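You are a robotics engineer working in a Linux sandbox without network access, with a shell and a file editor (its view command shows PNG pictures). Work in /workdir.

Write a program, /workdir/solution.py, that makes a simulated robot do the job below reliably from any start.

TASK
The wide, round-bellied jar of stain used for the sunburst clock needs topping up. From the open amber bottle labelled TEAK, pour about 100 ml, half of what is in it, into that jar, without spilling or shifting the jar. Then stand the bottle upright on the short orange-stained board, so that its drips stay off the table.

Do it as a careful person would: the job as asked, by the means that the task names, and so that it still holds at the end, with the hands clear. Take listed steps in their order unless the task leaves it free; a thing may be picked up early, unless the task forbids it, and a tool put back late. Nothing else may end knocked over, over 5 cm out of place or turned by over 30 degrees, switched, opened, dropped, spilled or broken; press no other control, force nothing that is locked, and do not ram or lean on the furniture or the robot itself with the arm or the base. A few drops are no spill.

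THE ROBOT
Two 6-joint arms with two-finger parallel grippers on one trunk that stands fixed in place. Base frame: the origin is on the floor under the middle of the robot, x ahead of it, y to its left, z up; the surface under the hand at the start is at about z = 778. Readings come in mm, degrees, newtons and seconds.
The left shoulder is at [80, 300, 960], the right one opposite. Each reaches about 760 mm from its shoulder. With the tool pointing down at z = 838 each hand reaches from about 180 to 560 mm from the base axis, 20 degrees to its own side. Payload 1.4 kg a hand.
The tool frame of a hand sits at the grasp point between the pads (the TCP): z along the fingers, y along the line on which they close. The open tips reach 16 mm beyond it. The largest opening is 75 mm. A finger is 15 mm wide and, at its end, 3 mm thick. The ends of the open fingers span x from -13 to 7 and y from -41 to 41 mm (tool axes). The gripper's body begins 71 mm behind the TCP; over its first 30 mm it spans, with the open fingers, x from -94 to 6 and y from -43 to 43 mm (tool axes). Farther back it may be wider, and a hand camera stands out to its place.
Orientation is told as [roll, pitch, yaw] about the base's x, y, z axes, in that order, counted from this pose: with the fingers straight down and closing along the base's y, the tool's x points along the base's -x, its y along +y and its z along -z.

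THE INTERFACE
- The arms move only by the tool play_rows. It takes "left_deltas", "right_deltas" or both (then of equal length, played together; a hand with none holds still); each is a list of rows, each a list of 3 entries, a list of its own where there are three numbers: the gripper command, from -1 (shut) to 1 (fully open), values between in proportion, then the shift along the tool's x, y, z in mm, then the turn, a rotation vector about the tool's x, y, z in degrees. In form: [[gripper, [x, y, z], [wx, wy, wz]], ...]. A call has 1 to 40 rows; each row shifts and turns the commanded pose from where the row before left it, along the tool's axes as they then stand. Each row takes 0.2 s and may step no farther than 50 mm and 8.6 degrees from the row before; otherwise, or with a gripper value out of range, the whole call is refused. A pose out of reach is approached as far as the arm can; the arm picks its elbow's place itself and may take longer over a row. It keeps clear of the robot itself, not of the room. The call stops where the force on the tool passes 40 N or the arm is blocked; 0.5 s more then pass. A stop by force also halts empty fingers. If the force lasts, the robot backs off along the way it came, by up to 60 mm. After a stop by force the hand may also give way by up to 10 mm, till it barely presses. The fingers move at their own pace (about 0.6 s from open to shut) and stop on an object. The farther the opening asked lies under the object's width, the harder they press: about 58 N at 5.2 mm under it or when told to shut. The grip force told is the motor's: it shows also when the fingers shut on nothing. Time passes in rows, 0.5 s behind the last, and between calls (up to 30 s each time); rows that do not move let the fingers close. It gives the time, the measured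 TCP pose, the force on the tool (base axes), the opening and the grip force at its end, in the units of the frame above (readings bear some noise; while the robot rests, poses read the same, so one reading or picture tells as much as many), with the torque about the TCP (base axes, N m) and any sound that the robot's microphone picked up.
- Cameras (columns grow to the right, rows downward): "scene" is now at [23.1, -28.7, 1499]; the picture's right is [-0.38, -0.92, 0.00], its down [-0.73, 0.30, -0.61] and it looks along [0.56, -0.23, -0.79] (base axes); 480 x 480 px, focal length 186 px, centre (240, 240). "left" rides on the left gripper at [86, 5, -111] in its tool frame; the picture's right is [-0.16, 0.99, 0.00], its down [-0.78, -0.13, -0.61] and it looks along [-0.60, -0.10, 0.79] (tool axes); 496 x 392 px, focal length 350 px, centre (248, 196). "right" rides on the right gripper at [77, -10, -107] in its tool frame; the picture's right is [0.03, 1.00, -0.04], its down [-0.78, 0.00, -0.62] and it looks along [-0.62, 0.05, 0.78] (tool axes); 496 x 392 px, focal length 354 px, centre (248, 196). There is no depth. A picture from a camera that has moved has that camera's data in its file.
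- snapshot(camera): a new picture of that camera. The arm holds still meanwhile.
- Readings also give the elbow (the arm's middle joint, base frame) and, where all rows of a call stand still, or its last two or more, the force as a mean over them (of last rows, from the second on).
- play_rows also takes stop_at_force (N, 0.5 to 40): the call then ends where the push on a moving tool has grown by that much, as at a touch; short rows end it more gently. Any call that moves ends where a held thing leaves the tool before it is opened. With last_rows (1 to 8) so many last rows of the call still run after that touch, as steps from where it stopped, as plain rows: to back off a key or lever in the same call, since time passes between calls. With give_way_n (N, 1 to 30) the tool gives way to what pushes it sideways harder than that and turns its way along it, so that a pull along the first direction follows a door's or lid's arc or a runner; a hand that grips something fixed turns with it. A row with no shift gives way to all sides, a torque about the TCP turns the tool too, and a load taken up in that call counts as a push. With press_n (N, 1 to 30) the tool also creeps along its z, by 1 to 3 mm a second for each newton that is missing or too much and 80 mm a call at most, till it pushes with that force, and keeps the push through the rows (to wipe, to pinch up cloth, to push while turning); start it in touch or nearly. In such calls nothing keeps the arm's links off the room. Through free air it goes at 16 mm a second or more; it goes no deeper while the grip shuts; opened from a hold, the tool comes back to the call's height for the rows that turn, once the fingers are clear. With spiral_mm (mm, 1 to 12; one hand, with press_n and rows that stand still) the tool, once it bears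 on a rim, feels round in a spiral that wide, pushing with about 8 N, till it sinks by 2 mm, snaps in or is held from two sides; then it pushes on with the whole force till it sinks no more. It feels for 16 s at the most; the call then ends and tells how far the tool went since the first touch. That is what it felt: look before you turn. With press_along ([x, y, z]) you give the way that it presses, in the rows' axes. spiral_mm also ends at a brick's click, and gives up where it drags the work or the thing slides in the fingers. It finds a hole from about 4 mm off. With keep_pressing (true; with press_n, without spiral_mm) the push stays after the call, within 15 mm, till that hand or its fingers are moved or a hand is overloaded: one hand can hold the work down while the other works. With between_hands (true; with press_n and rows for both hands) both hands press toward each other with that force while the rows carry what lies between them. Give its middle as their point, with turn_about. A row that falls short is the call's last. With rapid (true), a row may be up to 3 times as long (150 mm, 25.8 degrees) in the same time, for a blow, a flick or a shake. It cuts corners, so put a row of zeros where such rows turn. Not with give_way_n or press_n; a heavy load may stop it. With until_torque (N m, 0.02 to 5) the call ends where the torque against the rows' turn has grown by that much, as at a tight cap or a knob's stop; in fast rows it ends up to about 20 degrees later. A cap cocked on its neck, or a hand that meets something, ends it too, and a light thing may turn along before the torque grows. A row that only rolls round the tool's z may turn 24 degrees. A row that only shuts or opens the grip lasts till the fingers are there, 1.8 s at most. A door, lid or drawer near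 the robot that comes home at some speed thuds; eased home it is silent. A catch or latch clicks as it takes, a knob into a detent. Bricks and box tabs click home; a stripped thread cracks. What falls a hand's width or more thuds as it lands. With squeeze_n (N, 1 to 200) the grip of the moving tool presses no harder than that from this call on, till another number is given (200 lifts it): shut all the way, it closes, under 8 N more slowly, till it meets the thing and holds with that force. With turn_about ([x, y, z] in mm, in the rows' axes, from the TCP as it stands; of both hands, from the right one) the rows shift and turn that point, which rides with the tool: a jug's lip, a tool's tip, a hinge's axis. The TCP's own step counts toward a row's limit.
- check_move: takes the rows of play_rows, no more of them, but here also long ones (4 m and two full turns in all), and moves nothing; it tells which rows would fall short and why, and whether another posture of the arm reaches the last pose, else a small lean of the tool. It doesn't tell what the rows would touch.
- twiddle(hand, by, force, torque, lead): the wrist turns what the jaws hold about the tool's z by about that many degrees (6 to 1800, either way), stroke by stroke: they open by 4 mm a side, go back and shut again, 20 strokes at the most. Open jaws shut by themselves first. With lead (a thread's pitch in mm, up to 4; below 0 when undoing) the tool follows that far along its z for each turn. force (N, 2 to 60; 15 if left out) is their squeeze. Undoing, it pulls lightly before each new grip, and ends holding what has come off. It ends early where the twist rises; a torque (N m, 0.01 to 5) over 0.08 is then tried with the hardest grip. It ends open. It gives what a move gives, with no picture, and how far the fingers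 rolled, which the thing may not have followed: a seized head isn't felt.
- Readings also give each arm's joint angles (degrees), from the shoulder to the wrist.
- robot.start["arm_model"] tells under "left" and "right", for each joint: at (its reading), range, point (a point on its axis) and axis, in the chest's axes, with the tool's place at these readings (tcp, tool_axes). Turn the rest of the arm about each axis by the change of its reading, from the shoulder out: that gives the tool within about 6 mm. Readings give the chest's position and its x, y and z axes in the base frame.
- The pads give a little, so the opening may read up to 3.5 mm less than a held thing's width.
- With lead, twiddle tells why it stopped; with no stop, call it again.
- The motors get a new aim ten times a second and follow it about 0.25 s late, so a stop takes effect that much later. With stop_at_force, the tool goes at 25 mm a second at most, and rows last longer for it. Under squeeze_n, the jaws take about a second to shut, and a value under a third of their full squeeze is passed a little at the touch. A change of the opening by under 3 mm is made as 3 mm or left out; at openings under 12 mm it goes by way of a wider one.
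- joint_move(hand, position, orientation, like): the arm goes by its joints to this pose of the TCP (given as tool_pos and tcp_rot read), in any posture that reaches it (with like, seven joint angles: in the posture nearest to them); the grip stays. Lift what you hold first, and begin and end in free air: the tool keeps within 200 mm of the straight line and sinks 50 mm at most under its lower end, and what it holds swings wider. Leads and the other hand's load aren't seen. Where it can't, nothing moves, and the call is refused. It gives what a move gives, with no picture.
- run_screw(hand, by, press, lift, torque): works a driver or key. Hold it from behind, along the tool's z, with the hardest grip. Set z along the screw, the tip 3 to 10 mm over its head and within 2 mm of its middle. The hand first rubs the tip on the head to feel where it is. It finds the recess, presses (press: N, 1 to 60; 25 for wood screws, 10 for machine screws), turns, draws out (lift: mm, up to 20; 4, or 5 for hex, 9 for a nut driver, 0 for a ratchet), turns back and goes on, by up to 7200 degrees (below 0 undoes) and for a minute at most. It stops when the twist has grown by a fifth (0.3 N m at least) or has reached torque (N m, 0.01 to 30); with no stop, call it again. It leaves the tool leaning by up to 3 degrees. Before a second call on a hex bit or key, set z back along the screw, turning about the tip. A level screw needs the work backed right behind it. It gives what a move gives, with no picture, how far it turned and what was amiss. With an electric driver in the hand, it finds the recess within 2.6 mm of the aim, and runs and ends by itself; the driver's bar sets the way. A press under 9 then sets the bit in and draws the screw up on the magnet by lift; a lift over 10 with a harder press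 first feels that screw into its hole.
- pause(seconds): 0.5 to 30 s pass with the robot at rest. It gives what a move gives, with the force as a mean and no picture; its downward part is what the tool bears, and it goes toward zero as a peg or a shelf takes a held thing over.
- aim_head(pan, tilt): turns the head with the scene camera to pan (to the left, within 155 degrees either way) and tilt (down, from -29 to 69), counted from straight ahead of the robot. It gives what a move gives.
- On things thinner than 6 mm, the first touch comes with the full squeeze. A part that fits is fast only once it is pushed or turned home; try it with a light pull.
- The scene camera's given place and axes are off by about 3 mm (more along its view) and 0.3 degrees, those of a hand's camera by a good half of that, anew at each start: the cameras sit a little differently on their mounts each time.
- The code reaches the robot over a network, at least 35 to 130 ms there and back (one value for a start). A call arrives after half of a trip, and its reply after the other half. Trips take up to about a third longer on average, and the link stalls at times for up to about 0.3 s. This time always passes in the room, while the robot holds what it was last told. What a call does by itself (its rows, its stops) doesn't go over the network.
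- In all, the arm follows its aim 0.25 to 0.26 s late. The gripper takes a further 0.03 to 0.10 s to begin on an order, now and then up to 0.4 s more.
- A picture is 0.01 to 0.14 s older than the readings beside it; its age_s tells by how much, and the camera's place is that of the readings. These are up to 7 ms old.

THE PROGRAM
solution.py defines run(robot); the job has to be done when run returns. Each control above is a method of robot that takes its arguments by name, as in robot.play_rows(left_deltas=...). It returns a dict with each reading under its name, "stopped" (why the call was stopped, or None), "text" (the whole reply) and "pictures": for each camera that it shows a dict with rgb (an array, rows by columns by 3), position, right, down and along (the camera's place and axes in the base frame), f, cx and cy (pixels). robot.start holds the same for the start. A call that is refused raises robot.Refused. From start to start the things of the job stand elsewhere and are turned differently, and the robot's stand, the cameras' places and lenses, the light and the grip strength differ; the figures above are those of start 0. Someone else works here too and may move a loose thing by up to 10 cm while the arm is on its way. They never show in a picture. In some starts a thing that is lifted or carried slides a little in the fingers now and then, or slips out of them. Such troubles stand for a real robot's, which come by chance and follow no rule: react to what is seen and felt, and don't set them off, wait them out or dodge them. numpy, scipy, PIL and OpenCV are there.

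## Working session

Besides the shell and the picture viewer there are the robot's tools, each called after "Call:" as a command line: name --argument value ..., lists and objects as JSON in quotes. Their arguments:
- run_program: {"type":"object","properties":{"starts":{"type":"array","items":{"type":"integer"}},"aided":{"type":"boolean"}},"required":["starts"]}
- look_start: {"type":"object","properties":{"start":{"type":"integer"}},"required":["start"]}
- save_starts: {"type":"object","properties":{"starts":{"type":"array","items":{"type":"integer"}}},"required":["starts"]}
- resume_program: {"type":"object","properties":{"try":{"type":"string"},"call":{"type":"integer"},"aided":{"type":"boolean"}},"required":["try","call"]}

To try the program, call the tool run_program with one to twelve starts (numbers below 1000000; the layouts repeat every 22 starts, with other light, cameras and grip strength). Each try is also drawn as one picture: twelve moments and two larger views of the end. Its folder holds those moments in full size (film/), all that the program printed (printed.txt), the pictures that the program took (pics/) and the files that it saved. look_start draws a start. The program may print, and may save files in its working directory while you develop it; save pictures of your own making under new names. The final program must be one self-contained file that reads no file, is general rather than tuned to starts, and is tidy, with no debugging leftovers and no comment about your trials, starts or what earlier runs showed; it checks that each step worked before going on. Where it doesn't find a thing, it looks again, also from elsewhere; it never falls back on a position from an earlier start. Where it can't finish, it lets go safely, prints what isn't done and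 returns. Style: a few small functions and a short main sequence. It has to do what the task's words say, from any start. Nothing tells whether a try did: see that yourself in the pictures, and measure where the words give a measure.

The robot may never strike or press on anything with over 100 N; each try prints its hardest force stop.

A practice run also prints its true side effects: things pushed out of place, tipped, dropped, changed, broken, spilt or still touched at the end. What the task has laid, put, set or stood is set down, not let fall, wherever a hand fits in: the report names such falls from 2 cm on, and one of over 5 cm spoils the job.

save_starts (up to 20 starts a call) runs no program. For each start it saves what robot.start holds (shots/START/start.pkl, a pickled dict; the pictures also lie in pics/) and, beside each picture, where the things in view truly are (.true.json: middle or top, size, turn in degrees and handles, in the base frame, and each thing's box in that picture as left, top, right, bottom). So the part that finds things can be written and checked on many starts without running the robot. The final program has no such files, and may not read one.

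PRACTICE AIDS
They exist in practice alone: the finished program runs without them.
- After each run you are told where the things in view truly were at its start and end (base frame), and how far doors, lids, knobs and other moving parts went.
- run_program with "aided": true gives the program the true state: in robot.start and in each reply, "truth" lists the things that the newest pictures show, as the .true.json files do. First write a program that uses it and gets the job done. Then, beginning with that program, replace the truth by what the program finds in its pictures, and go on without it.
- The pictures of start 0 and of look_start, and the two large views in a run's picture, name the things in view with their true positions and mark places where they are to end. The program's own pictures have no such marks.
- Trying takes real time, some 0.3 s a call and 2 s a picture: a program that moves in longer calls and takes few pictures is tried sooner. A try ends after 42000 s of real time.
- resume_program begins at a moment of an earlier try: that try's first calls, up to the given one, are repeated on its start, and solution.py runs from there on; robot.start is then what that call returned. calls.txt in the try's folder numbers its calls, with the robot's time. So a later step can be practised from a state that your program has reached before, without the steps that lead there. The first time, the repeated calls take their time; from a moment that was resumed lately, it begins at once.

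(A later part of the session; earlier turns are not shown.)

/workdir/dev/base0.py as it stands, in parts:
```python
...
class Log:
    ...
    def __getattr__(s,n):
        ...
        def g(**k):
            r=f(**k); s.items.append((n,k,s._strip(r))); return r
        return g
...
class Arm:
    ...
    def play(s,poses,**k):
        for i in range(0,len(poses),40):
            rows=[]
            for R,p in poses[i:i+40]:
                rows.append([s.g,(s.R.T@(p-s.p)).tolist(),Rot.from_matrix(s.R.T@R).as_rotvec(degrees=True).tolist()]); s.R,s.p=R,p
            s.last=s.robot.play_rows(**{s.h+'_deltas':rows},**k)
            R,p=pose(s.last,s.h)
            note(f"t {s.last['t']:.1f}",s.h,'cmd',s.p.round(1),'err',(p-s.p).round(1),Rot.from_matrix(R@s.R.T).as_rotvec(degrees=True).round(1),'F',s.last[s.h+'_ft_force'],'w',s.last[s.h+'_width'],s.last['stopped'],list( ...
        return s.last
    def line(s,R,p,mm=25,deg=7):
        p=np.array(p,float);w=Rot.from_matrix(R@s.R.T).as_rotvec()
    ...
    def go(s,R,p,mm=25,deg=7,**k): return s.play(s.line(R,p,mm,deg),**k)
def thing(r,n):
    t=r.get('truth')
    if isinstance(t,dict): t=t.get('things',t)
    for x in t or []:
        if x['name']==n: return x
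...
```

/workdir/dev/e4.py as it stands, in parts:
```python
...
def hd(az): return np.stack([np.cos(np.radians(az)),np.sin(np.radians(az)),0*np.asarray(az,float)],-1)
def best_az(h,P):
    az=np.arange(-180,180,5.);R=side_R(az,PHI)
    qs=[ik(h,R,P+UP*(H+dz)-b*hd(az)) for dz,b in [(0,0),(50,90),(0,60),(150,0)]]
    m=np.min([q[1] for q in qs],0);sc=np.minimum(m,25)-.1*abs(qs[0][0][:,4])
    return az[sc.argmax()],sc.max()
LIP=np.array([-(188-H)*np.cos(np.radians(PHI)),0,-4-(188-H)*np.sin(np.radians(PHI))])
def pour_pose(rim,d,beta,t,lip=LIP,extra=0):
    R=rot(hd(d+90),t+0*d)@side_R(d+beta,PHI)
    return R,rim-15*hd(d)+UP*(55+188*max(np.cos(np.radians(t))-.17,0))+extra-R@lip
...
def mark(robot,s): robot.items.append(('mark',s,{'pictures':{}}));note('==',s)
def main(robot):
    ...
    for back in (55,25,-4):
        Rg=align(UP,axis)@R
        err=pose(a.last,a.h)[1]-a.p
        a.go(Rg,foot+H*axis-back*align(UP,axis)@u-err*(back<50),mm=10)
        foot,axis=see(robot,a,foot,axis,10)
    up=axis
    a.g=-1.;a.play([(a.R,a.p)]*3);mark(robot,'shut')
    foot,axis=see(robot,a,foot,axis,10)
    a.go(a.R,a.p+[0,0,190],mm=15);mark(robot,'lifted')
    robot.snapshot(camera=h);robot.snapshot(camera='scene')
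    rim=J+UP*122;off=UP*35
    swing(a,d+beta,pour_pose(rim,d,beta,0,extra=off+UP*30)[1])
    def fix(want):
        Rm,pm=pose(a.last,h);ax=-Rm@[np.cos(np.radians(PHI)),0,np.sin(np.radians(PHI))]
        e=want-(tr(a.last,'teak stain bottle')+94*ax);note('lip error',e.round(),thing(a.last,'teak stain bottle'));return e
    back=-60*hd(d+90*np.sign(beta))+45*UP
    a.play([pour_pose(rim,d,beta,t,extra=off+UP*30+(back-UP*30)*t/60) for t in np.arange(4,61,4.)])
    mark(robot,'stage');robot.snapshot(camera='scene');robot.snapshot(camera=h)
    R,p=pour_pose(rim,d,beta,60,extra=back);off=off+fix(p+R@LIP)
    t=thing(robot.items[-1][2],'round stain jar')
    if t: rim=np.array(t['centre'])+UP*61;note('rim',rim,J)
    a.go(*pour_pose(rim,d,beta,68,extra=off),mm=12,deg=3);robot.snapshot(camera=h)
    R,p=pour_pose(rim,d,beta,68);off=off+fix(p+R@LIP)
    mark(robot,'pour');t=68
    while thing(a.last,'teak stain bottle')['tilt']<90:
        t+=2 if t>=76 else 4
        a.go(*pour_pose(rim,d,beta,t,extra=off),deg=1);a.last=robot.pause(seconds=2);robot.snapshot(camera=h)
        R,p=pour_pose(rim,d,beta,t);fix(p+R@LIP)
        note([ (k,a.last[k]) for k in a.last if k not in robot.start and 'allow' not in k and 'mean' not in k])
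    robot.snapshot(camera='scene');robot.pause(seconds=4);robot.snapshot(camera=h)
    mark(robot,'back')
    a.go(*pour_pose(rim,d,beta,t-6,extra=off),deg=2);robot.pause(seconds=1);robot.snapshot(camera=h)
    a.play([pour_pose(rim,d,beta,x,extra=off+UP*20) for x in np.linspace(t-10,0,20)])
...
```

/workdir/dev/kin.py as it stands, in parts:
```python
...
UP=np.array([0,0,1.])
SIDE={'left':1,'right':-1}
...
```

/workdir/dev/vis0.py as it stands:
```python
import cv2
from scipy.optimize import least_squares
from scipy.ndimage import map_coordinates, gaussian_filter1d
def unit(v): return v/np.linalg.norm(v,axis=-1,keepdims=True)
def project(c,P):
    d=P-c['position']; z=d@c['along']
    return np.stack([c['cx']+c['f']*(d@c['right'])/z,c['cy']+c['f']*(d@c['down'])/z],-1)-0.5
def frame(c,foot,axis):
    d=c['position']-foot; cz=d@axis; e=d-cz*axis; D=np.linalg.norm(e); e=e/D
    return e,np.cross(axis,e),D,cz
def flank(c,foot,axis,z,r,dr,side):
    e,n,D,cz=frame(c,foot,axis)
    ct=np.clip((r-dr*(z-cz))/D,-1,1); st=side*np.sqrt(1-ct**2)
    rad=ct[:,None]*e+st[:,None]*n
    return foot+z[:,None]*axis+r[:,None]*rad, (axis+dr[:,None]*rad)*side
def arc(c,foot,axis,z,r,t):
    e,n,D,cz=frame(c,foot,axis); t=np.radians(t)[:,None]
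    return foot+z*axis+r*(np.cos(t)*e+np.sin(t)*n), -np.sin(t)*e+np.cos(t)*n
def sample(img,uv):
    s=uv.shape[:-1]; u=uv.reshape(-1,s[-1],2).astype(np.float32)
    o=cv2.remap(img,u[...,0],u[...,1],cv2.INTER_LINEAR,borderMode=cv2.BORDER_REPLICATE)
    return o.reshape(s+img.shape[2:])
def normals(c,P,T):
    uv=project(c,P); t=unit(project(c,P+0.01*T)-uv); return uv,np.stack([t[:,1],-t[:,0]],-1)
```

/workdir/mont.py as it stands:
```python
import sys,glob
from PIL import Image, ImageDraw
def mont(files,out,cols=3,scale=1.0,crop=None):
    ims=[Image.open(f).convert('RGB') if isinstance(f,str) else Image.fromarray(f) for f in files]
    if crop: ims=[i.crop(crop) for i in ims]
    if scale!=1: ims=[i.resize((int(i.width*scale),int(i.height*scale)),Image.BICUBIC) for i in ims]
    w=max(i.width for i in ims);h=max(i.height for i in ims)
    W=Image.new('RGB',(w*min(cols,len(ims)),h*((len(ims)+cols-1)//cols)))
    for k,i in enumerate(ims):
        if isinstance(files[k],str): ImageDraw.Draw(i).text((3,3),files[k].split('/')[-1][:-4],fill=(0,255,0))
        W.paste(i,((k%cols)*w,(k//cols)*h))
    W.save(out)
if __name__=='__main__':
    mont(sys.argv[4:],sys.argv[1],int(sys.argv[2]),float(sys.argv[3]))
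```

```bash
cd /workdir/dev && python3 - <<'E'
s=open('e4.py').read()
s=s.replace("""    m=np.min([q[1] for q in qs],0);sc=np.minimum(m,25)-.1*abs(qs[0][0][:,4])""","""    m=np.min([q[1] for q in qs],0)
    for dz,b in [(0,0),(0,60),(50,90)]:
        cam=P+UP*(H+dz)-b*hd(az)+R@[85,7*SIDE[h],-110]
        m=np.minimum(m,np.linalg.norm(cam-np.clip(cam,[-78,-410,860],[153,410,893]),axis=-1)-30)
    sc=np.minimum(m,25)-.1*abs(qs[0][0][:,4])""")
s=s.replace("    a.go(a.R,a.p+[0,0,190],mm=15);mark(robot,'lifted')","    a.go(a.R,a.p+[0,0,50],mm=5);a.go(a.R,a.p+[0,0,140],mm=12);mark(robot,'lifted')")
s=s.replace("while thing(a.last,'teak stain bottle')['tilt']<90:","while thing(a.last,'teak stain bottle')['tilt']<90 and t<98:")
open('e4.py','w').write(s)
s=open('base0.py').read()
s=s.replace("        return s.last\n    def line","            if s.last['stopped'] or 'out of reach' in s.last['text']: raise RuntimeError([l for l in s.last['text'].split('\\n') if 'row' in l])\n        return s.last\n    def line")
s=s.replace("r=f(**k); s.items","assert len(s.items)<600; r=f(**k); s.items")
open('base0.py','w').write(s)
E
cat kin.py base0.py vis0.py vis1.py e4.py > ../solution.py
```

```text
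(no output)
```

Call:
run_program --starts '[2,1,7]' --aided true

```text
start 2: the program ran to its end; ended at 109 s after 83 calls; force stops 0; side effects: none; picture: runs/008_start2/film.png
truly, at the start (base frame, mm): teak stain bottle middle [435.0, -110.0, 873.0], turned 85.0 degrees; round stain jar middle [653.0, -11.0, 841.0], turned -97.0 degrees; stained sample board middle [398.0, 2.0, 787.0], turned 6.0 degrees; lid middle [340.0, -229.0, 787.0], turned -61.0 degrees; pencilled offcut middle [541.0, -356.0, 788.0], turned -8.0 degrees; red jar lid middle [568.0, -202.0, 786.0], turned -137.0 degrees; wide wax brush middle [530.0, -447.0, 784.0], turned 0.0 degrees; blue stain brush middle [548.0, -526.0, 784.0], turned -5.0 degrees; pine trial board middle [708.0, -257.0, 787.0], turned -92.0 degrees; stirring stick middle [567.0, -581.0, 781.0], turned -7.0 degrees; red stain brush middle [739.0, 219.0, 807.0], turned -7.0 degrees; sanding block middle [733.0, -442.0, 794.0], turned -95.0 degrees; mixing cup middle [813.0, -287.0, 815.0], turned -152.0 degrees; stained batten middle [829.0, 335.0, 784.0], turned -97.0 degrees
truly, at the end (base frame, mm): teak stain bottle middle [414.0, 14.0, 889.0], turned 80.0 degrees; round stain jar middle [653.0, -11.0, 841.0], turned -97.0 degrees; stained sample board middle [398.0, 2.0, 787.0], turned 6.0 degrees; lid middle [340.0, -229.0, 787.0], turned -61.0 degrees; red jar lid middle [568.0, -202.0, 786.0], turned -137.0 degrees

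start 1: the program ran to its end; ended at 109 s after 83 calls; force stops 0; side effects: none; picture: runs/008_start1/film.png
truly, at the start (base frame, mm): teak stain bottle middle [264.0, -159.0, 870.0], turned 25.0 degrees; round stain jar middle [644.0, -40.0, 837.0], turned -94.0 degrees; stained sample board middle [351.0, 119.0, 784.0], turned -98.0 degrees; lid middle [339.0, -263.0, 784.0], turned -128.0 degrees; pencilled offcut middle [517.0, -381.0, 785.0], turned -29.0 degrees; red jar lid middle [542.0, -232.0, 783.0], turned -151.0 degrees; wide wax brush middle [564.0, -498.0, 781.0], turned -6.0 degrees; pine trial board middle [668.0, -255.0, 784.0], turned -98.0 degrees; blue stain brush middle [559.0, -558.0, 781.0], turned -2.0 degrees; red stain brush middle [721.0, 194.0, 804.0], turned -5.0 degrees; sanding block middle [724.0, -412.0, 791.0], turned -133.0 degrees; stained batten middle [807.0, 313.0, 781.0], turned -94.0 degrees; sunburst wall clock middle [844.0, 347.0, 793.0], turned -94.0 degrees
truly, at the end (base frame, mm): teak stain bottle middle [358.0, 110.0, 886.0], turned 30.0 degrees; round stain jar middle [644.0, -40.0, 837.0], turned -94.0 degrees; stained sample board middle [351.0, 119.0, 784.0], turned -98.0 degrees; pencilled offcut middle [517.0, -381.0, 785.0], turned -29.0 degrees; lid middle [339.0, -263.0, 784.0], turned -128.0 degrees; blue stain brush middle [559.0, -558.0, 781.0], turned -2.0 degrees; wide wax brush middle [564.0, -498.0, 781.0], turned -6.0 degrees; stirring stick middle [580.0, -613.0, 778.0], turned -4.0 degrees

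start 7: the program crashed; ended at 31 s after 22 calls; force stops 0; side effects: teak bottle is still touched; picture: runs/008_start7/film.png
truly, at the start (base frame, mm): teak stain bottle middle [436.0, -139.0, 870.0], turned 104.0 degrees; round stain jar middle [714.0, 14.0, 837.0], turned -92.0 degrees; stained sample board middle [417.0, 88.0, 784.0], turned -83.0 degrees; lid middle [458.0, -290.0, 784.0], turned -61.0 degrees; pencilled offcut middle [624.0, -328.0, 785.0], turned -19.0 degrees; wide wax brush middle [640.0, -419.0, 781.0], turned -18.0 degrees; blue stain brush middle [650.0, -508.0, 781.0], turned 0.0 degrees; red jar lid middle [707.0, -195.0, 783.0], turned -66.0 degrees; stirring stick middle [673.0, -562.0, 778.0], turned -2.0 degrees; red stain brush middle [782.0, 250.0, 803.0], turned -3.0 degrees; sanding block middle [796.0, -407.0, 791.0], turned -67.0 degrees; pine trial board middle [820.0, -233.0, 784.0], turned -99.0 degrees
truly, at the end (base frame, mm): teak stain bottle middle [700.0, 15.0, 1048.0], turned 132.0 degrees; round stain jar middle [714.0, 14.0, 837.0], turned -92.0 degrees; stained sample board middle [417.0, 88.0, 784.0], turned -83.0 degrees; red jar lid middle [707.0, -195.0, 783.0], turned -66.0 degrees; lid middle [458.0, -290.0, 784.0], turned -61.0 degrees; upper newspaper sheet middle [898.0, 171.0, 776.0], its own corners [[563.0, 443.0, 776.0], [568.0, -107.0, 776.0], [1233.0, -102.0, 776.0], [1228.0, 448.0, 777.0]], 100% lying open; pine trial board middle [820.0, -233.0, 784.0], turned -99.0 degrees; blue stain brush middle [650.0, -508.0, 781.0], turned 0.0 degrees; mixing cup middle [946.0, -245.0, 811.0], turned -140.0 degrees; wide wax brush middle [640.0, -419.0, 781.0], turned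 -18.0 degrees; pencilled offcut middle [624.0, -328.0, 785.0], turned -19.0 degrees
Traceback (most recent call last):
  File "solution.py", line 67, in run
    try: main(L)
         ~~~~^^^
  File "solution.py", line 197, in main
    swing(a,d+beta,pour_pose(rim,d,beta,0,extra=off+UP*30)[1])
    ~~~~~^^^^^^^^^^^^^^^^^^^^^^^^^^^^^^^^^^^^^^^^^^^^^^^^^^^^^
  File "solution.py", line 167, in swing
    a.play(o)
    ~~~~~~^^^
  File "solution.py", line 53, in play
    if s.last['stopped'] or 'out of reach' in s.last['text']: raise RuntimeError([l for l in s.last['text'].split('\n') if 'row' in l])
                                                              ^^^^^^^^^^^^^^^^^^^^^^^^^^^^^^^^^^^^^^^^^^^^^^^^^^^^^^^^^^^^^^^^^^^^^^^^^
RuntimeError: ['left hand out of reach, approached as far as the arm can: row 17 (row 17: the arm is stretched; short by 17.0 mm and 1.0 degrees)']
```

```bash
cd /workdir; sed "s/'name': 'teak stain bottle', //; s/'size': \[66.0, 66.0, 188.0\], //; s/None \[\]//" runs/008_start2/notes.txt | grep -v '^\[\]' | cut -c1-140 | sed -n '/== stage/,$p' | awk '!/^t / || NR>28'; python3 -c "
from mont import *
f=sorted(glob.glob('runs/008_start2/pics/*right.png'))
g=sorted(glob.glob('runs/008_start1/pics/*left.png'))
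mont([f[i] for i in (7,8,12,14,16,18)]+[g[i] for i in (7,14,17)],'v/b.png',3,1)
"
```

```text
== stage
lip error [-3.  7.  6.] {'centre': [610.0, -123.0, 1010.0], 'yaw': 56.0, 'tilt': 61, 'foot_top_z': [928.0, 1093.0]}
rim [653. -11. 902.] [653.  -11.  779.5]
lip error [  4.   1. -13.] {'centre': [666.0, -112.0, 972.0], 'yaw': 47.0, 'tilt': 69, 'foot_top_z': [898.0, 1047.0]}
== pour
lip error [-1.  2. -6.] {'centre': [671.0, -115.0, 958.0], 'yaw': 42.0, 'tilt': 73, 'foot_top_z': [888.0, 1027.0]}
lip error [-2.  1. -1.] {'centre': [673.0, -116.0, 947.0], 'yaw': 36.0, 'tilt': 77, 'foot_top_z': [883.0, 1011.0]}
lip error [-2.  2. -3.] {'centre': [673.0, -118.0, 946.0], 'yaw': 32.0, 'tilt': 79, 'foot_top_z': [885.0, 1007.0]}
lip error [-3.  1. -3.] {'centre': [674.0, -118.0, 942.0], 'yaw': 29.0, 'tilt': 81, 'foot_top_z': [883.0, 1000.0]}
lip error [-2.  1. -3.] {'centre': [674.0, -118.0, 945.0], 'yaw': 25.0, 'tilt': 83, 'foot_top_z': [890.0, 1001.0]}
lip error [-3.  1. -0.] {'centre': [675.0, -119.0, 946.0], 'yaw': 21.0, 'tilt': 85, 'foot_top_z': [894.0, 998.0]}
lip error [-3.  1. -1.] {'centre': [676.0, -119.0, 949.0], 'yaw': 18.0, 'tilt': 87, 'foot_top_z': [900.0, 998.0]}
lip error [-4.  1. -2.] {'centre': [676.0, -119.0, 954.0], 'yaw': 13.0, 'tilt': 89, 'foot_top_z': [909.0, 999.0]}
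lip error [-4.  2. -3.] {'centre': [677.0, -120.0, 959.0], 'yaw': 9.0, 'tilt': 91, 'foot_top_z': [913.0, 1004.0]}
== back
== place
t 92.7 right cmd [398.   2. 970.] err [-1.6  0.7 -6.1] [-1.1  1.  -0.3] F [0.3, 1.1, 1.2] w 58.7 
t 94.6 right cmd [398.  18. 939.] err [-1.6 -1.9 -5.7] [-1.   1.  -0.1] F [0.8, -0.3, 1.6] w 58.7 
t 95.6 right cmd [398.  18. 934.] err [-1.4 -1.9 -5.4] [-0.9  1.   0. ] F [-0.1, -0.9, 1.2] w 58.7 
{'centre': [401.0, -3.0, 900.0], 'yaw': 89.0, 'tilt': 3, 'foot_top_z': [804.0, 996.0]}
t 96.5 right cmd [398.  18. 929.] err [-1.  -2.  -6.2] [-1.   1.  -0.1] F [-2.5, -2.2, 2.6] w 58.7 
{'centre': [401.0, -3.0, 894.0], 'yaw': 89.0, 'tilt': 3, 'foot_top_z': [798.0, 990.0]}
t 97.4 right cmd [398.  18. 924.] err [-0.7 -1.3 -4.2] [-0.9  0.8 -0. ] F [0.6, -0.2, 0.9] w 58.7 
{'centre': [402.0, -2.0, 891.0], 'yaw': 89.0, 'tilt': 3, 'foot_top_z': [795.0, 987.0]}
t 98.4 right cmd [398.  18. 919.] err [ 0.5 -0.1  0.8] [-0.3  0.   0. ] F [0.3, -1.2, 3.2] w 58.7 
{'centre': [404.0, -1.0, 891.0], 'yaw': 89.0, 'tilt': 3, 'foot_top_z': [795.0, 986.0]}
t 99.3 right cmd [398.  18. 914.] err [2.5 0.9 5.9] [ 0.4 -0.8 -0. ] F [-0.2, -1.1, 5.7] w 58.7 
{'centre': [406.0, 0.0, 891.0], 'yaw': 89.0, 'tilt': 4, 'foot_top_z': [794.0, 987.0]}
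t 100.1 right cmd [398.  18. 909.] err [ 3.6  2.3 11.3] [ 0.9 -1.5  0.1] F [-0.7, -0.8, 4.1] w 58.7 
{'centre': [407.0, 2.0, 891.0], 'yaw': 90.0, 'tilt': 5, 'foot_top_z': [794.0, 988.0]}
t 101.0 right cmd [398.  18. 904.] err [ 5.3  3.3 16.5] [ 1.6 -2.4  0.1] F [-3.2, -1.9, 7.0] w 58.7 
{'centre': [409.0, 3.0, 891.0], 'yaw': 90.0, 'tilt': 6, 'foot_top_z': [794.0, 989.0]}
t 101.8 right cmd [398.  18. 899.] err [ 5.5  4.6 21.7] [ 2.2 -3.1  0.4] F [-1.0, -1.6, 6.1] w 58.7 
{'centre': [410.0, 5.0, 891.0], 'yaw': 90.0, 'tilt': 6, 'foot_top_z': [793.0, 990.0]}
t 102.7 right cmd [398.  18. 894.] err [ 5.8  6.7 26.6] [ 2.9 -3.9  0.7] F [-0.4, -1.3, 6.7] w 58.7 
{'centre': [411.0, 6.0, 891.0], 'yaw': 90.0, 'tilt': 6, 'foot_top_z': [793.0, 990.0]}
t 104.0 right cmd [398.  18. 894.] err [3.1 3.  9. ] [ 1.2 -1.1  0.4] F [0.8, -0.4, 1.7] w 74.9 
== open
t 106.2 right cmd [374.1 -47.8 894. ] err [ 0.8  3.  -3.2] [-0.2  0.9  0. ] F [2.6, 2.8, -4.2] w 74.7 
t 108.3 right cmd [ 374.1  -47.8 1044. ] err [-0.1  1.  -5.7] [-0.1  0.7  0. ] F [0.0, 0.4, -3.0] w 74.7 
```

View /workdir/v/b.png

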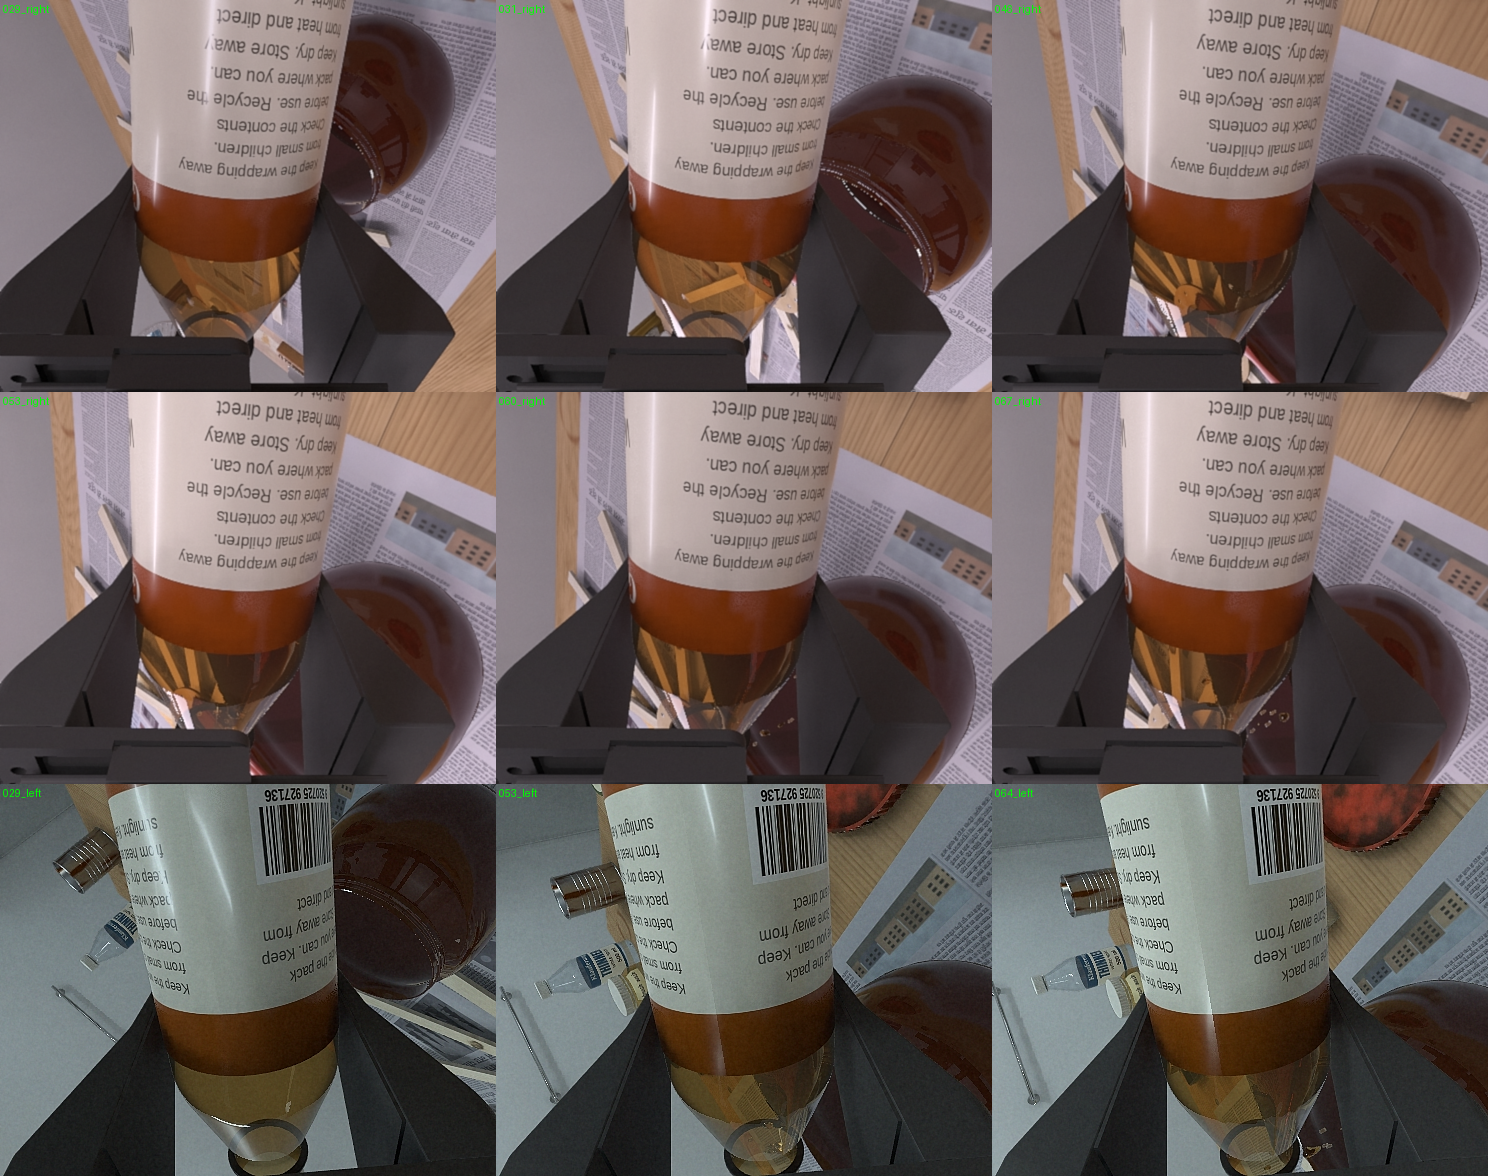

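```bash
cd /workdir && python3 -c "
from mont import *
import numpy as np
f=sorted(glob.glob('runs/004_start2/pics/*right.png'))
print([x[-13:-10] for x in f])
ims=[(np.clip(np.array(Image.open(f[i]).convert('RGB'))*1.6,0,255)).astype('uint8') for i in (13,15,19,21,23,25,27,29,30)]
mont(ims,'v/b.png',3,3,crop=(170,190,340,345))
a=np.array(Image.open(f[25]).convert('RGB')).astype(float)
print(a[228:240,215:320:3].mean(0).round().astype(int).T)
"
```

```text
['000', '005', '007', '009', '012', '014', '016', '019', '024', '026', '028', '031', '033', '035', '038', '040', '042', '045', '047', '049', '052', '054', '057', '059', '061', '064', '066', '069', '071', '074', '076', '079']
[[110 108 108 108 107 106 102 101  93  93  89  82  83  88  46  50  50  50
   51  51  51  49  47  48  49  50  52  54  72  78  57  53  48  45  60]
 [ 73  71  71  71  70  71  74  73  66  67  66  62  62  66  24  28  27  26
   27  27  29  29  26  23  24  24  26  28  43  52  37  36  35  36  54]
 [ 43  38  38  38  37  39  53  57  49  50  48  46  46  48  14  19  18  17
   18  18  25  29  23  19  18  18  20  20  31  36  22  23  25  32  56]]
```

View /workdir/v/b.png

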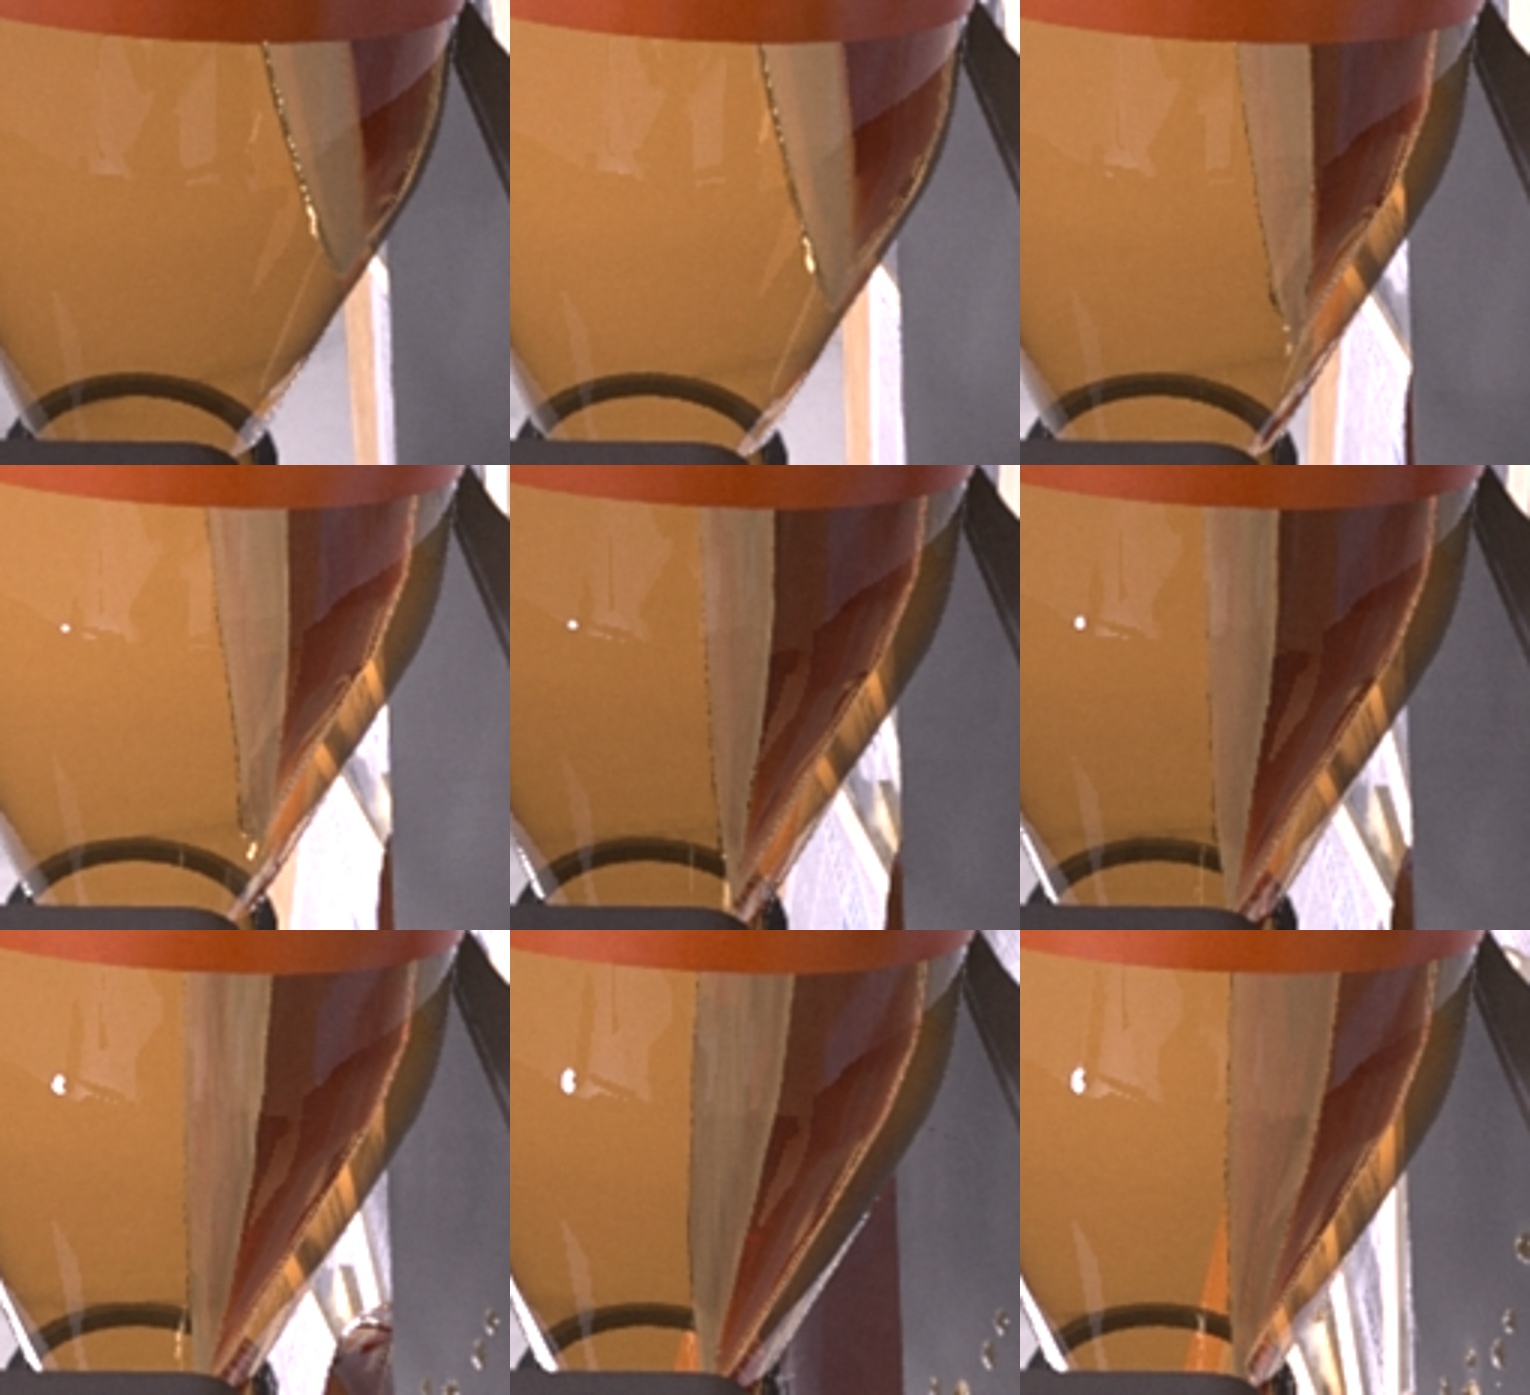

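```bash
cd /workdir/dev && sed -n 15,19p ../runs/008_start1/calls.txt; cat > e5.py <<'E'
def main(robot):
    h='left' if robot.start['left_width']<70 else 'right'
    a=Arm(robot,h);a.g=-1.
    r=robot.start;print(r[h+'_tool_pos'],r[h+'_width'],r[h+'_grip_force'],thing(r,'teak stain bottle')['centre'])
    for d in (190,-100,100):
        r=a.go(a.R,a.p+[0,0,d],mm=20);print(r[h+'_tool_pos'],r[h+'_width'],r[h+'_grip_force'],thing(r,'teak stain bottle')['centre'],r['stopped'])
E
cat kin.py base0.py vis0.py vis1.py lib4.py e5.py > ../solution.py
```

```text
15 19.7 s snapshot
16 21.4 s play_rows
17 21.5 s snapshot
18 24.4 s play_rows
19 27.5 s play_rows
```

Call:
resume_program --try "008_start1" --call 16 --aided true

```text
start 1: the program ran to its end; ended at 27 s after 3 calls; force stops 0; side effects: teak bottle is still touched; picture: runs/009_start1/film.png
truly, at the start (base frame, mm): teak stain bottle middle [264.0, -159.0, 870.0], turned 25.0 degrees; round stain jar middle [644.0, -40.0, 837.0], turned -94.0 degrees; stained sample board middle [351.0, 119.0, 784.0], turned -98.0 degrees; lid middle [339.0, -263.0, 784.0], turned -128.0 degrees; pencilled offcut middle [517.0, -381.0, 785.0], turned -29.0 degrees; red jar lid middle [542.0, -232.0, 783.0], turned -151.0 degrees; wide wax brush middle [564.0, -498.0, 781.0], turned -6.0 degrees; pine trial board middle [668.0, -255.0, 784.0], turned -98.0 degrees; blue stain brush middle [559.0, -558.0, 781.0], turned -2.0 degrees; red stain brush middle [721.0, 194.0, 804.0], turned -5.0 degrees; sanding block middle [724.0, -412.0, 791.0], turned -133.0 degrees; stained batten middle [807.0, 313.0, 781.0], turned -94.0 degrees; sunburst wall clock middle [844.0, 347.0, 793.0], turned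 -94.0 degrees
truly, at the end (base frame, mm): teak stain bottle middle [263.0, -157.0, 1026.0], turned 26.0 degrees; round stain jar middle [644.0, -40.0, 837.0], turned -94.0 degrees; stained sample board middle [351.0, 119.0, 784.0], turned -98.0 degrees; lid middle [339.0, -263.0, 784.0], turned -128.0 degrees; pencilled offcut middle [517.0, -381.0, 785.0], turned -29.0 degrees; blue stain brush middle [559.0, -558.0, 781.0], turned -2.0 degrees; wide wax brush middle [564.0, -498.0, 781.0], turned -6.0 degrees; red jar lid middle [542.0, -232.0, 783.0], turned -151.0 degrees; stirring stick middle [580.0, -613.0, 778.0], turned -4.0 degrees
[253.5, -162.8, 899.4] 60.7 50.6 [266.0, -159.0, 870.0]
[254.5, -160.3, 1056.7] 60.7 50.4 [264.0, -157.0, 1027.0] None
[252.1, -157.5, 970.6] 60.7 50.4 [262.0, -154.0, 941.0] None
[253.9, -160.9, 1056.3] 60.7 50.5 [263.0, -157.0, 1026.0] None
```

Call:
save_starts --starts '[28,29,30,31,32,33,34,35,36,37,38,39,40,41,42,43,44,45,46,47]'

```text
shots/28: start.pkl, pics/000_scene.true.json, pics/000_right.true.json, pics/000_left.true.json
shots/29: start.pkl, pics/000_scene.true.json, pics/000_right.true.json, pics/000_left.true.json
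shots/30: start.pkl, pics/000_scene.true.json, pics/000_right.true.json, pics/000_left.true.json
shots/31: start.pkl, pics/000_scene.true.json, pics/000_right.true.json, pics/000_left.true.json
shots/32: start.pkl, pics/000_scene.true.json, pics/000_right.true.json, pics/000_left.true.json
shots/33: start.pkl, pics/000_scene.true.json, pics/000_right.true.json, pics/000_left.true.json
shots/34: start.pkl, pics/000_scene.true.json, pics/000_right.true.json, pics/000_left.true.json
shots/35: start.pkl, pics/000_scene.true.json, pics/000_right.true.json, pics/000_left.true.json
shots/36: start.pkl, pics/000_scene.true.json, pics/000_right.true.json, pics/000_left.true.json
shots/37: start.pkl, pics/000_scene.true.json, pics/000_right.true.json, pics/000_left.true.json
shots/38: start.pkl, pics/000_scene.true.json, pics/000_right.true.json, pics/000_left.true.json
shots/39: start.pkl, pics/000_scene.true.json, pics/000_right.true.json, pics/000_left.true.json
shots/40: start.pkl, pics/000_scene.true.json, pics/000_right.true.json, pics/000_left.true.json
shots/41: start.pkl, pics/000_scene.true.json, pics/000_right.true.json, pics/000_left.true.json
shots/42: start.pkl, pics/000_scene.true.json, pics/000_right.true.json, pics/000_left.true.json
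shots/43: start.pkl, pics/000_scene.true.json, pics/000_right.true.json, pics/000_left.true.json
shots/44: start.pkl, pics/000_scene.true.json, pics/000_right.true.json, pics/000_left.true.json
shots/45: start.pkl, pics/000_scene.true.json, pics/000_right.true.json, pics/000_left.true.json
shots/46: start.pkl, pics/000_scene.true.json, pics/000_right.true.json, pics/000_left.true.json
shots/47: start.pkl, pics/000_scene.true.json, pics/000_right.true.json, pics/000_left.true.json
```

Call:
save_starts --starts '[48,49,50,51,52,53,54,55,56,57,58,59,60,61,62,63,64,65,69,72]'

```text
shots/48: start.pkl, pics/000_scene.true.json, pics/000_right.true.json, pics/000_left.true.json
shots/49: start.pkl, pics/000_scene.true.json, pics/000_right.true.json, pics/000_left.true.json
shots/50: start.pkl, pics/000_scene.true.json, pics/000_right.true.json, pics/000_left.true.json
shots/51: start.pkl, pics/000_scene.true.json, pics/000_right.true.json, pics/000_left.true.json
shots/52: start.pkl, pics/000_scene.true.json, pics/000_right.true.json, pics/000_left.true.json
shots/53: start.pkl, pics/000_scene.true.json, pics/000_right.true.json, pics/000_left.true.json
shots/54: start.pkl, pics/000_scene.true.json, pics/000_right.true.json, pics/000_left.true.json
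shots/55: start.pkl, pics/000_scene.true.json, pics/000_right.true.json, pics/000_left.true.json
shots/56: start.pkl, pics/000_scene.true.json, pics/000_right.true.json, pics/000_left.true.json
shots/57: start.pkl, pics/000_scene.true.json, pics/000_right.true.json, pics/000_left.true.json
shots/58: start.pkl, pics/000_scene.true.json, pics/000_right.true.json, pics/000_left.true.json
shots/59: start.pkl, pics/000_scene.true.json, pics/000_right.true.json, pics/000_left.true.json
shots/60: start.pkl, pics/000_scene.true.json, pics/000_right.true.json, pics/000_left.true.json
shots/61: start.pkl, pics/000_scene.true.json, pics/000_right.true.json, pics/000_left.true.json
shots/62: start.pkl, pics/000_scene.true.json, pics/000_right.true.json, pics/000_left.true.json
shots/63: start.pkl, pics/000_scene.true.json, pics/000_right.true.json, pics/000_left.true.json
shots/64: start.pkl, pics/000_scene.true.json, pics/000_right.true.json, pics/000_left.true.json
shots/65: start.pkl, pics/000_scene.true.json, pics/000_right.true.json, pics/000_left.true.json
shots/69: start.pkl, pics/000_scene.true.json, pics/000_right.true.json, pics/000_left.true.json
shots/72: start.pkl, pics/000_scene.true.json, pics/000_right.true.json, pics/000_left.true.json
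```

```bash
cd /workdir/dev && cat > data.py <<'E'
import pickle,json,os,numpy as np
def starts(): return sorted(int(x) for x in os.listdir('/workdir/shots'))
def load(s):
    d=pickle.load(open(f'/workdir/shots/{s}/start.pkl','rb'));T={}
    for c in ['left','right','scene']:
        for t in json.load(open(f'/workdir/shots/{s}/pics/000_{c}.true.json'))['things']: T[t['name']]=t
    return d,T
E
cat > crops.py <<'E'
from kin import *
from data import *
exec(open('vis0.py').read())
def balanced(c):
    img=c['rgb'].astype(np.float32)+1;px=img[::4,::4].reshape(-1,3);px=px[px.sum(1)>150]
    g=np.median(px/px.mean(1,keepdims=True),0)
    img=img/g;px=px/g
    wood=np.median(px[px[:,0]>1.4*px[:,2]],0)
    return img*170/wood[0],wood*170/wood[0]
rows=[]
for s in starts():
    d,T=load(s);c=d['pictures']['scene'];img,wood=balanced(c);o=[];txt=f'{s:2d} wood {wood.round()}'
    for n in ['teak stain bottle','round stain jar','stained sample board','sanding block']:
        if n not in T: o.append(np.zeros((80,64,3)));continue
        P=np.array(T[n]['centre']);v=unit(P-c['position']);r=unit(np.cross(v,UP));dn=np.cross(v,r)
        G=P+np.linspace(-88,88,64)[None,:,None]*r+np.linspace(-110,110,80)[:,None,None]*dn
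        o.append(sample(img.astype(np.float32),project(c,G)));txt+=f' {np.median(o[-1][34:42,28:36].reshape(-1,3),0).round()}'
    rows.append(np.hstack(o))
    if s%4==0: print(txt)
while len(rows)%6: rows.append(rows[0]*0)
cv2.imwrite('../v/a.png',np.vstack([np.hstack(rows[i:i+6]) for i in range(0,len(rows),6)])[...,::-1].clip(0,255).astype('uint8'))
E
python3 crops.py
```

```text
 0 wood [170. 134.  99.] [50. 31. 19.] [59. 39. 37.] [213. 145.  82.] [46. 44. 45.]
 4 wood [170. 141.  98.] [44. 32. 20.] [57. 42. 37.] [199. 139.  79.] [156. 128.  93.]
 8 wood [170. 133.  98.] [58. 36. 17.] [59. 39. 36.] [198. 130.  60.] [183. 136.  98.]
12 wood [170. 141. 105.] [69. 48. 26.] [53. 35. 28.] [202. 145.  72.] [162. 129.  93.]
16 wood [170. 132.  98.] [65. 43. 19.] [55. 38. 35.] [202. 133.  67.] [169. 129.  85.]
20 wood [170. 130.  97.] [58. 35. 17.] [58. 41. 38.] [217. 142.  81.] [196. 147. 102.]
24 wood [170. 139. 102.] [54. 38. 21.] [56. 38. 31.] [183. 131.  65.] [47. 38. 31.]
28 wood [170. 135.  98.] [83. 51. 27.] [59. 31. 21.] [192. 134.  60.]
32 wood [170. 141. 108.] [47. 31. 21.] [55. 35. 32.] [185. 127.  74.] [177. 136. 100.]
36 wood [170. 140. 104.] [78. 55. 28.] [49. 35. 32.] [198. 140.  67.] [73. 62. 57.]
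40 wood [170. 140. 101.] [56. 38. 23.] [114. 108. 108.] [177. 124.  67.] [163. 133.  94.]
44 wood [170. 135. 105.] [49. 30. 20.] [68. 45. 38.] [198. 136.  72.] [72. 61. 54.]
48 wood [170. 138. 108.] [45. 30. 21.] [59. 46. 43.] [193. 131.  75.] [168. 136.  97.]
52 wood [170. 140. 102.] [76. 53. 29.] [51. 34. 31.] [209. 150.  78.] [176. 142. 100.]
56 wood [170. 137.  98.] [69. 47. 26.] [56. 33. 28.] [195. 133.  66.] [189. 142. 104.]
60 wood [170. 135. 103.] [61. 41. 16.] [57. 34. 29.] [214. 154.  87.] [192. 150. 106.]
64 wood [170. 138.  98.] [54. 34. 19.] [61. 44. 40.] [192. 135.  54.] [166. 128.  85.]
72 wood [170. 137. 101.] [77. 51. 30.] [55. 32. 28.] [203. 138.  88.]
```

View /workdir/v/a.png

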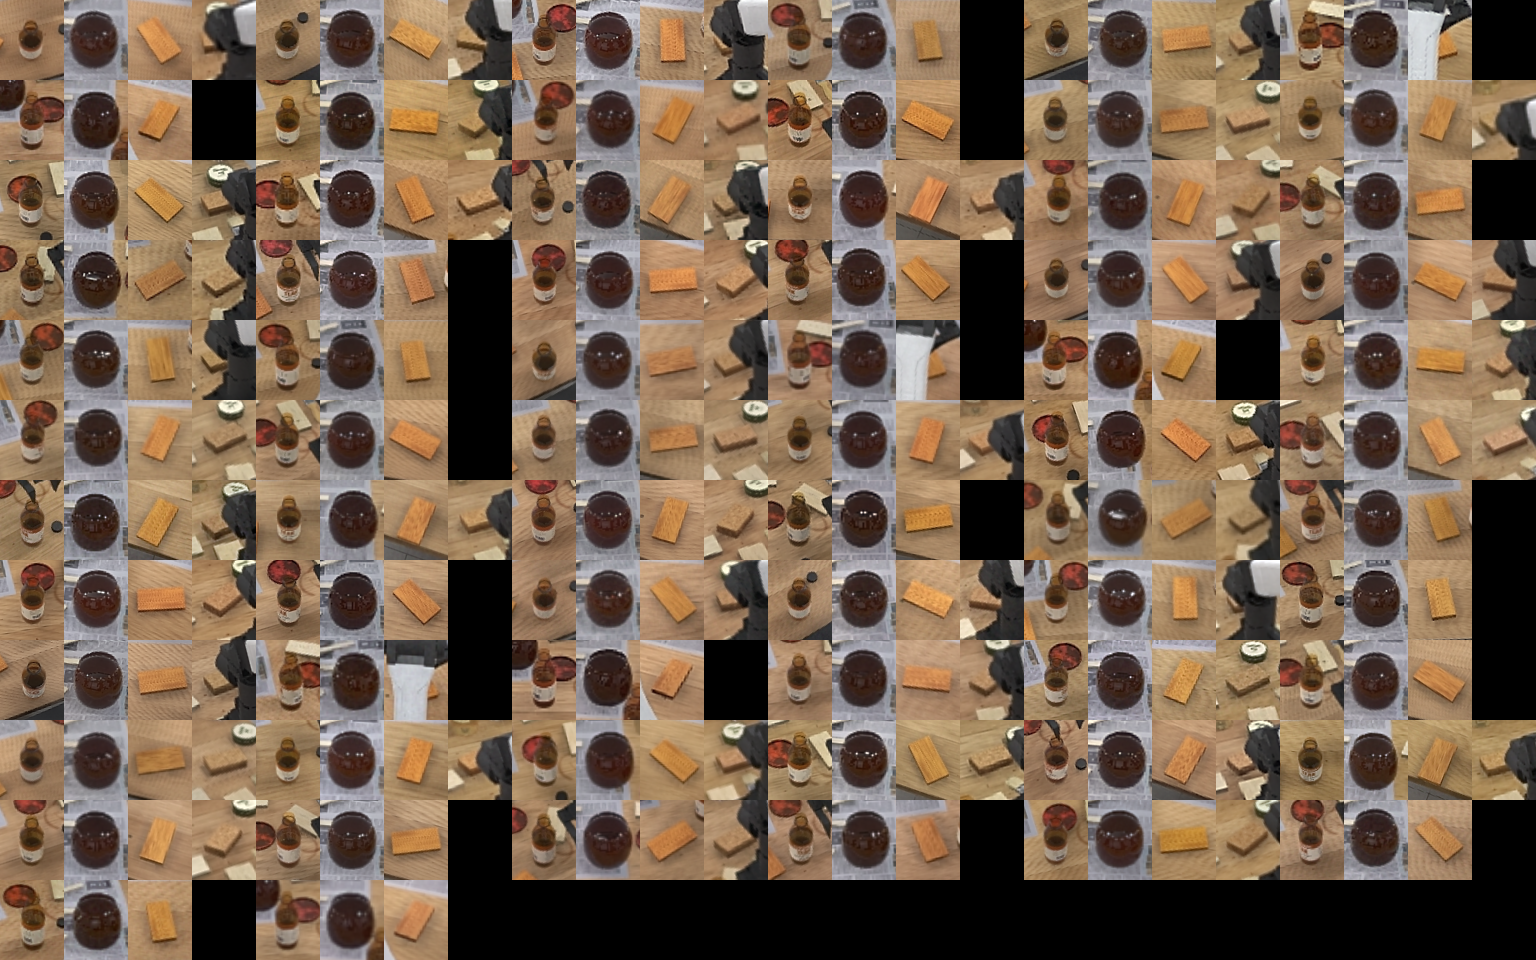

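```bash
cd /workdir/dev && cat > jar.py <<'E'
from kin import *
exec(open('vis0.py').read())
import pickle
from scipy.interpolate import PchipInterpolator as PI
np.set_printoptions(precision=1,suppress=True,linewidth=200)
L=pickle.load(open('../runs/003_start2/log.pkl','rb'))
pics=[r['pictures']['left'] for n,k,r in L if n=='snapshot' and 'left' in r['pictures']][:2]
cont=[]
for c,seed in zip(pics,[(255,100),(270,170)]):
    im=c['rgb'].astype(int);m=((im[...,1]<80)&(im[...,0]>im[...,1]*1.3)).astype('uint8');m=cv2.morphologyEx(m,cv2.MORPH_CLOSE,np.ones((3,3)))
    m=cv2.morphologyEx(m,cv2.MORPH_OPEN,cv2.getStructuringElement(2,(7,7)))
    n,l=cv2.connectedComponents(m);m=(l==l[seed[1],seed[0]]).astype('uint8');m=cv2.dilate(m,cv2.getStructuringElement(1,(3,3)))
    cont.append(max(cv2.findContours(m,0,1)[0],key=len)[::2,0].astype(float))
Z=np.array([0,5,15,30,45,60,75,90,100,107,112,122.5])
def sd(c,uv,p,r):
    foot=p[:3];axis=unit(np.array([p[3],p[4],100.]));z=np.linspace(0,122.5,246);rr=PI(Z,r)(z)
    d=c['along']+c['right']*(uv[:,:1]+.5-c['cx'])/c['f']+c['down']*(uv[:,1:]+.5-c['cy'])/c['f'];d=unit(d)
    t=np.linalg.norm(foot+60*axis-c['position'])+np.linspace(-90,90,181)
    P=c['position']+d[:,None]*t[:,None]-foot;h=P@axis;rad=np.linalg.norm(P-h[...,None]*axis,axis=-1)
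    sl=np.interp(h,z,np.gradient(rr,z))
    return np.maximum.reduce([(rad-np.interp(h,z,rr))/np.sqrt(1+sl**2),-h,h-122.5]).min(1)
r0=np.array([42,50,59,66,68.5,69,68,64,59,55,55,55.])
def res(x,w):
    return np.concatenate([sd(c,uv,x[12+5*i:17+5*i],x[:12]) for i,(c,uv) in enumerate(zip(pics,cont))]+[w*(x[:12]-r0),[30*(x[3:8].max()-69)],1*(x[15:17]-x[20:22])])
x=np.r_[r0,[653,-11,795,0,0]*2]
for w,fs in((30,10),(1,1),(.05,.4)): s=least_squares(res,x,args=(w,),loss='soft_l1' if fs>5 else 'cauchy',f_scale=fs,diff_step=1e-4,max_nfev=60);x=s.x
print(Z,x[:12],x[12:],np.median(abs(s.fun)),sep='\n')
E
timeout 500 python3 jar.py
```

```text
[  0.    5.   15.   30.   45.   60.   75.   90.  100.  107.  112.  122.5]
[    41.3     49.8     56.6     62.1     63.9     65.9     64.3     61.8     50.5     45.4 -23599.4     55.3]
[655.9 -16.4 790.2  -6.9   3.9 648.8  -4.  790.    2.1  -6.3]
0.10059574296185117
```

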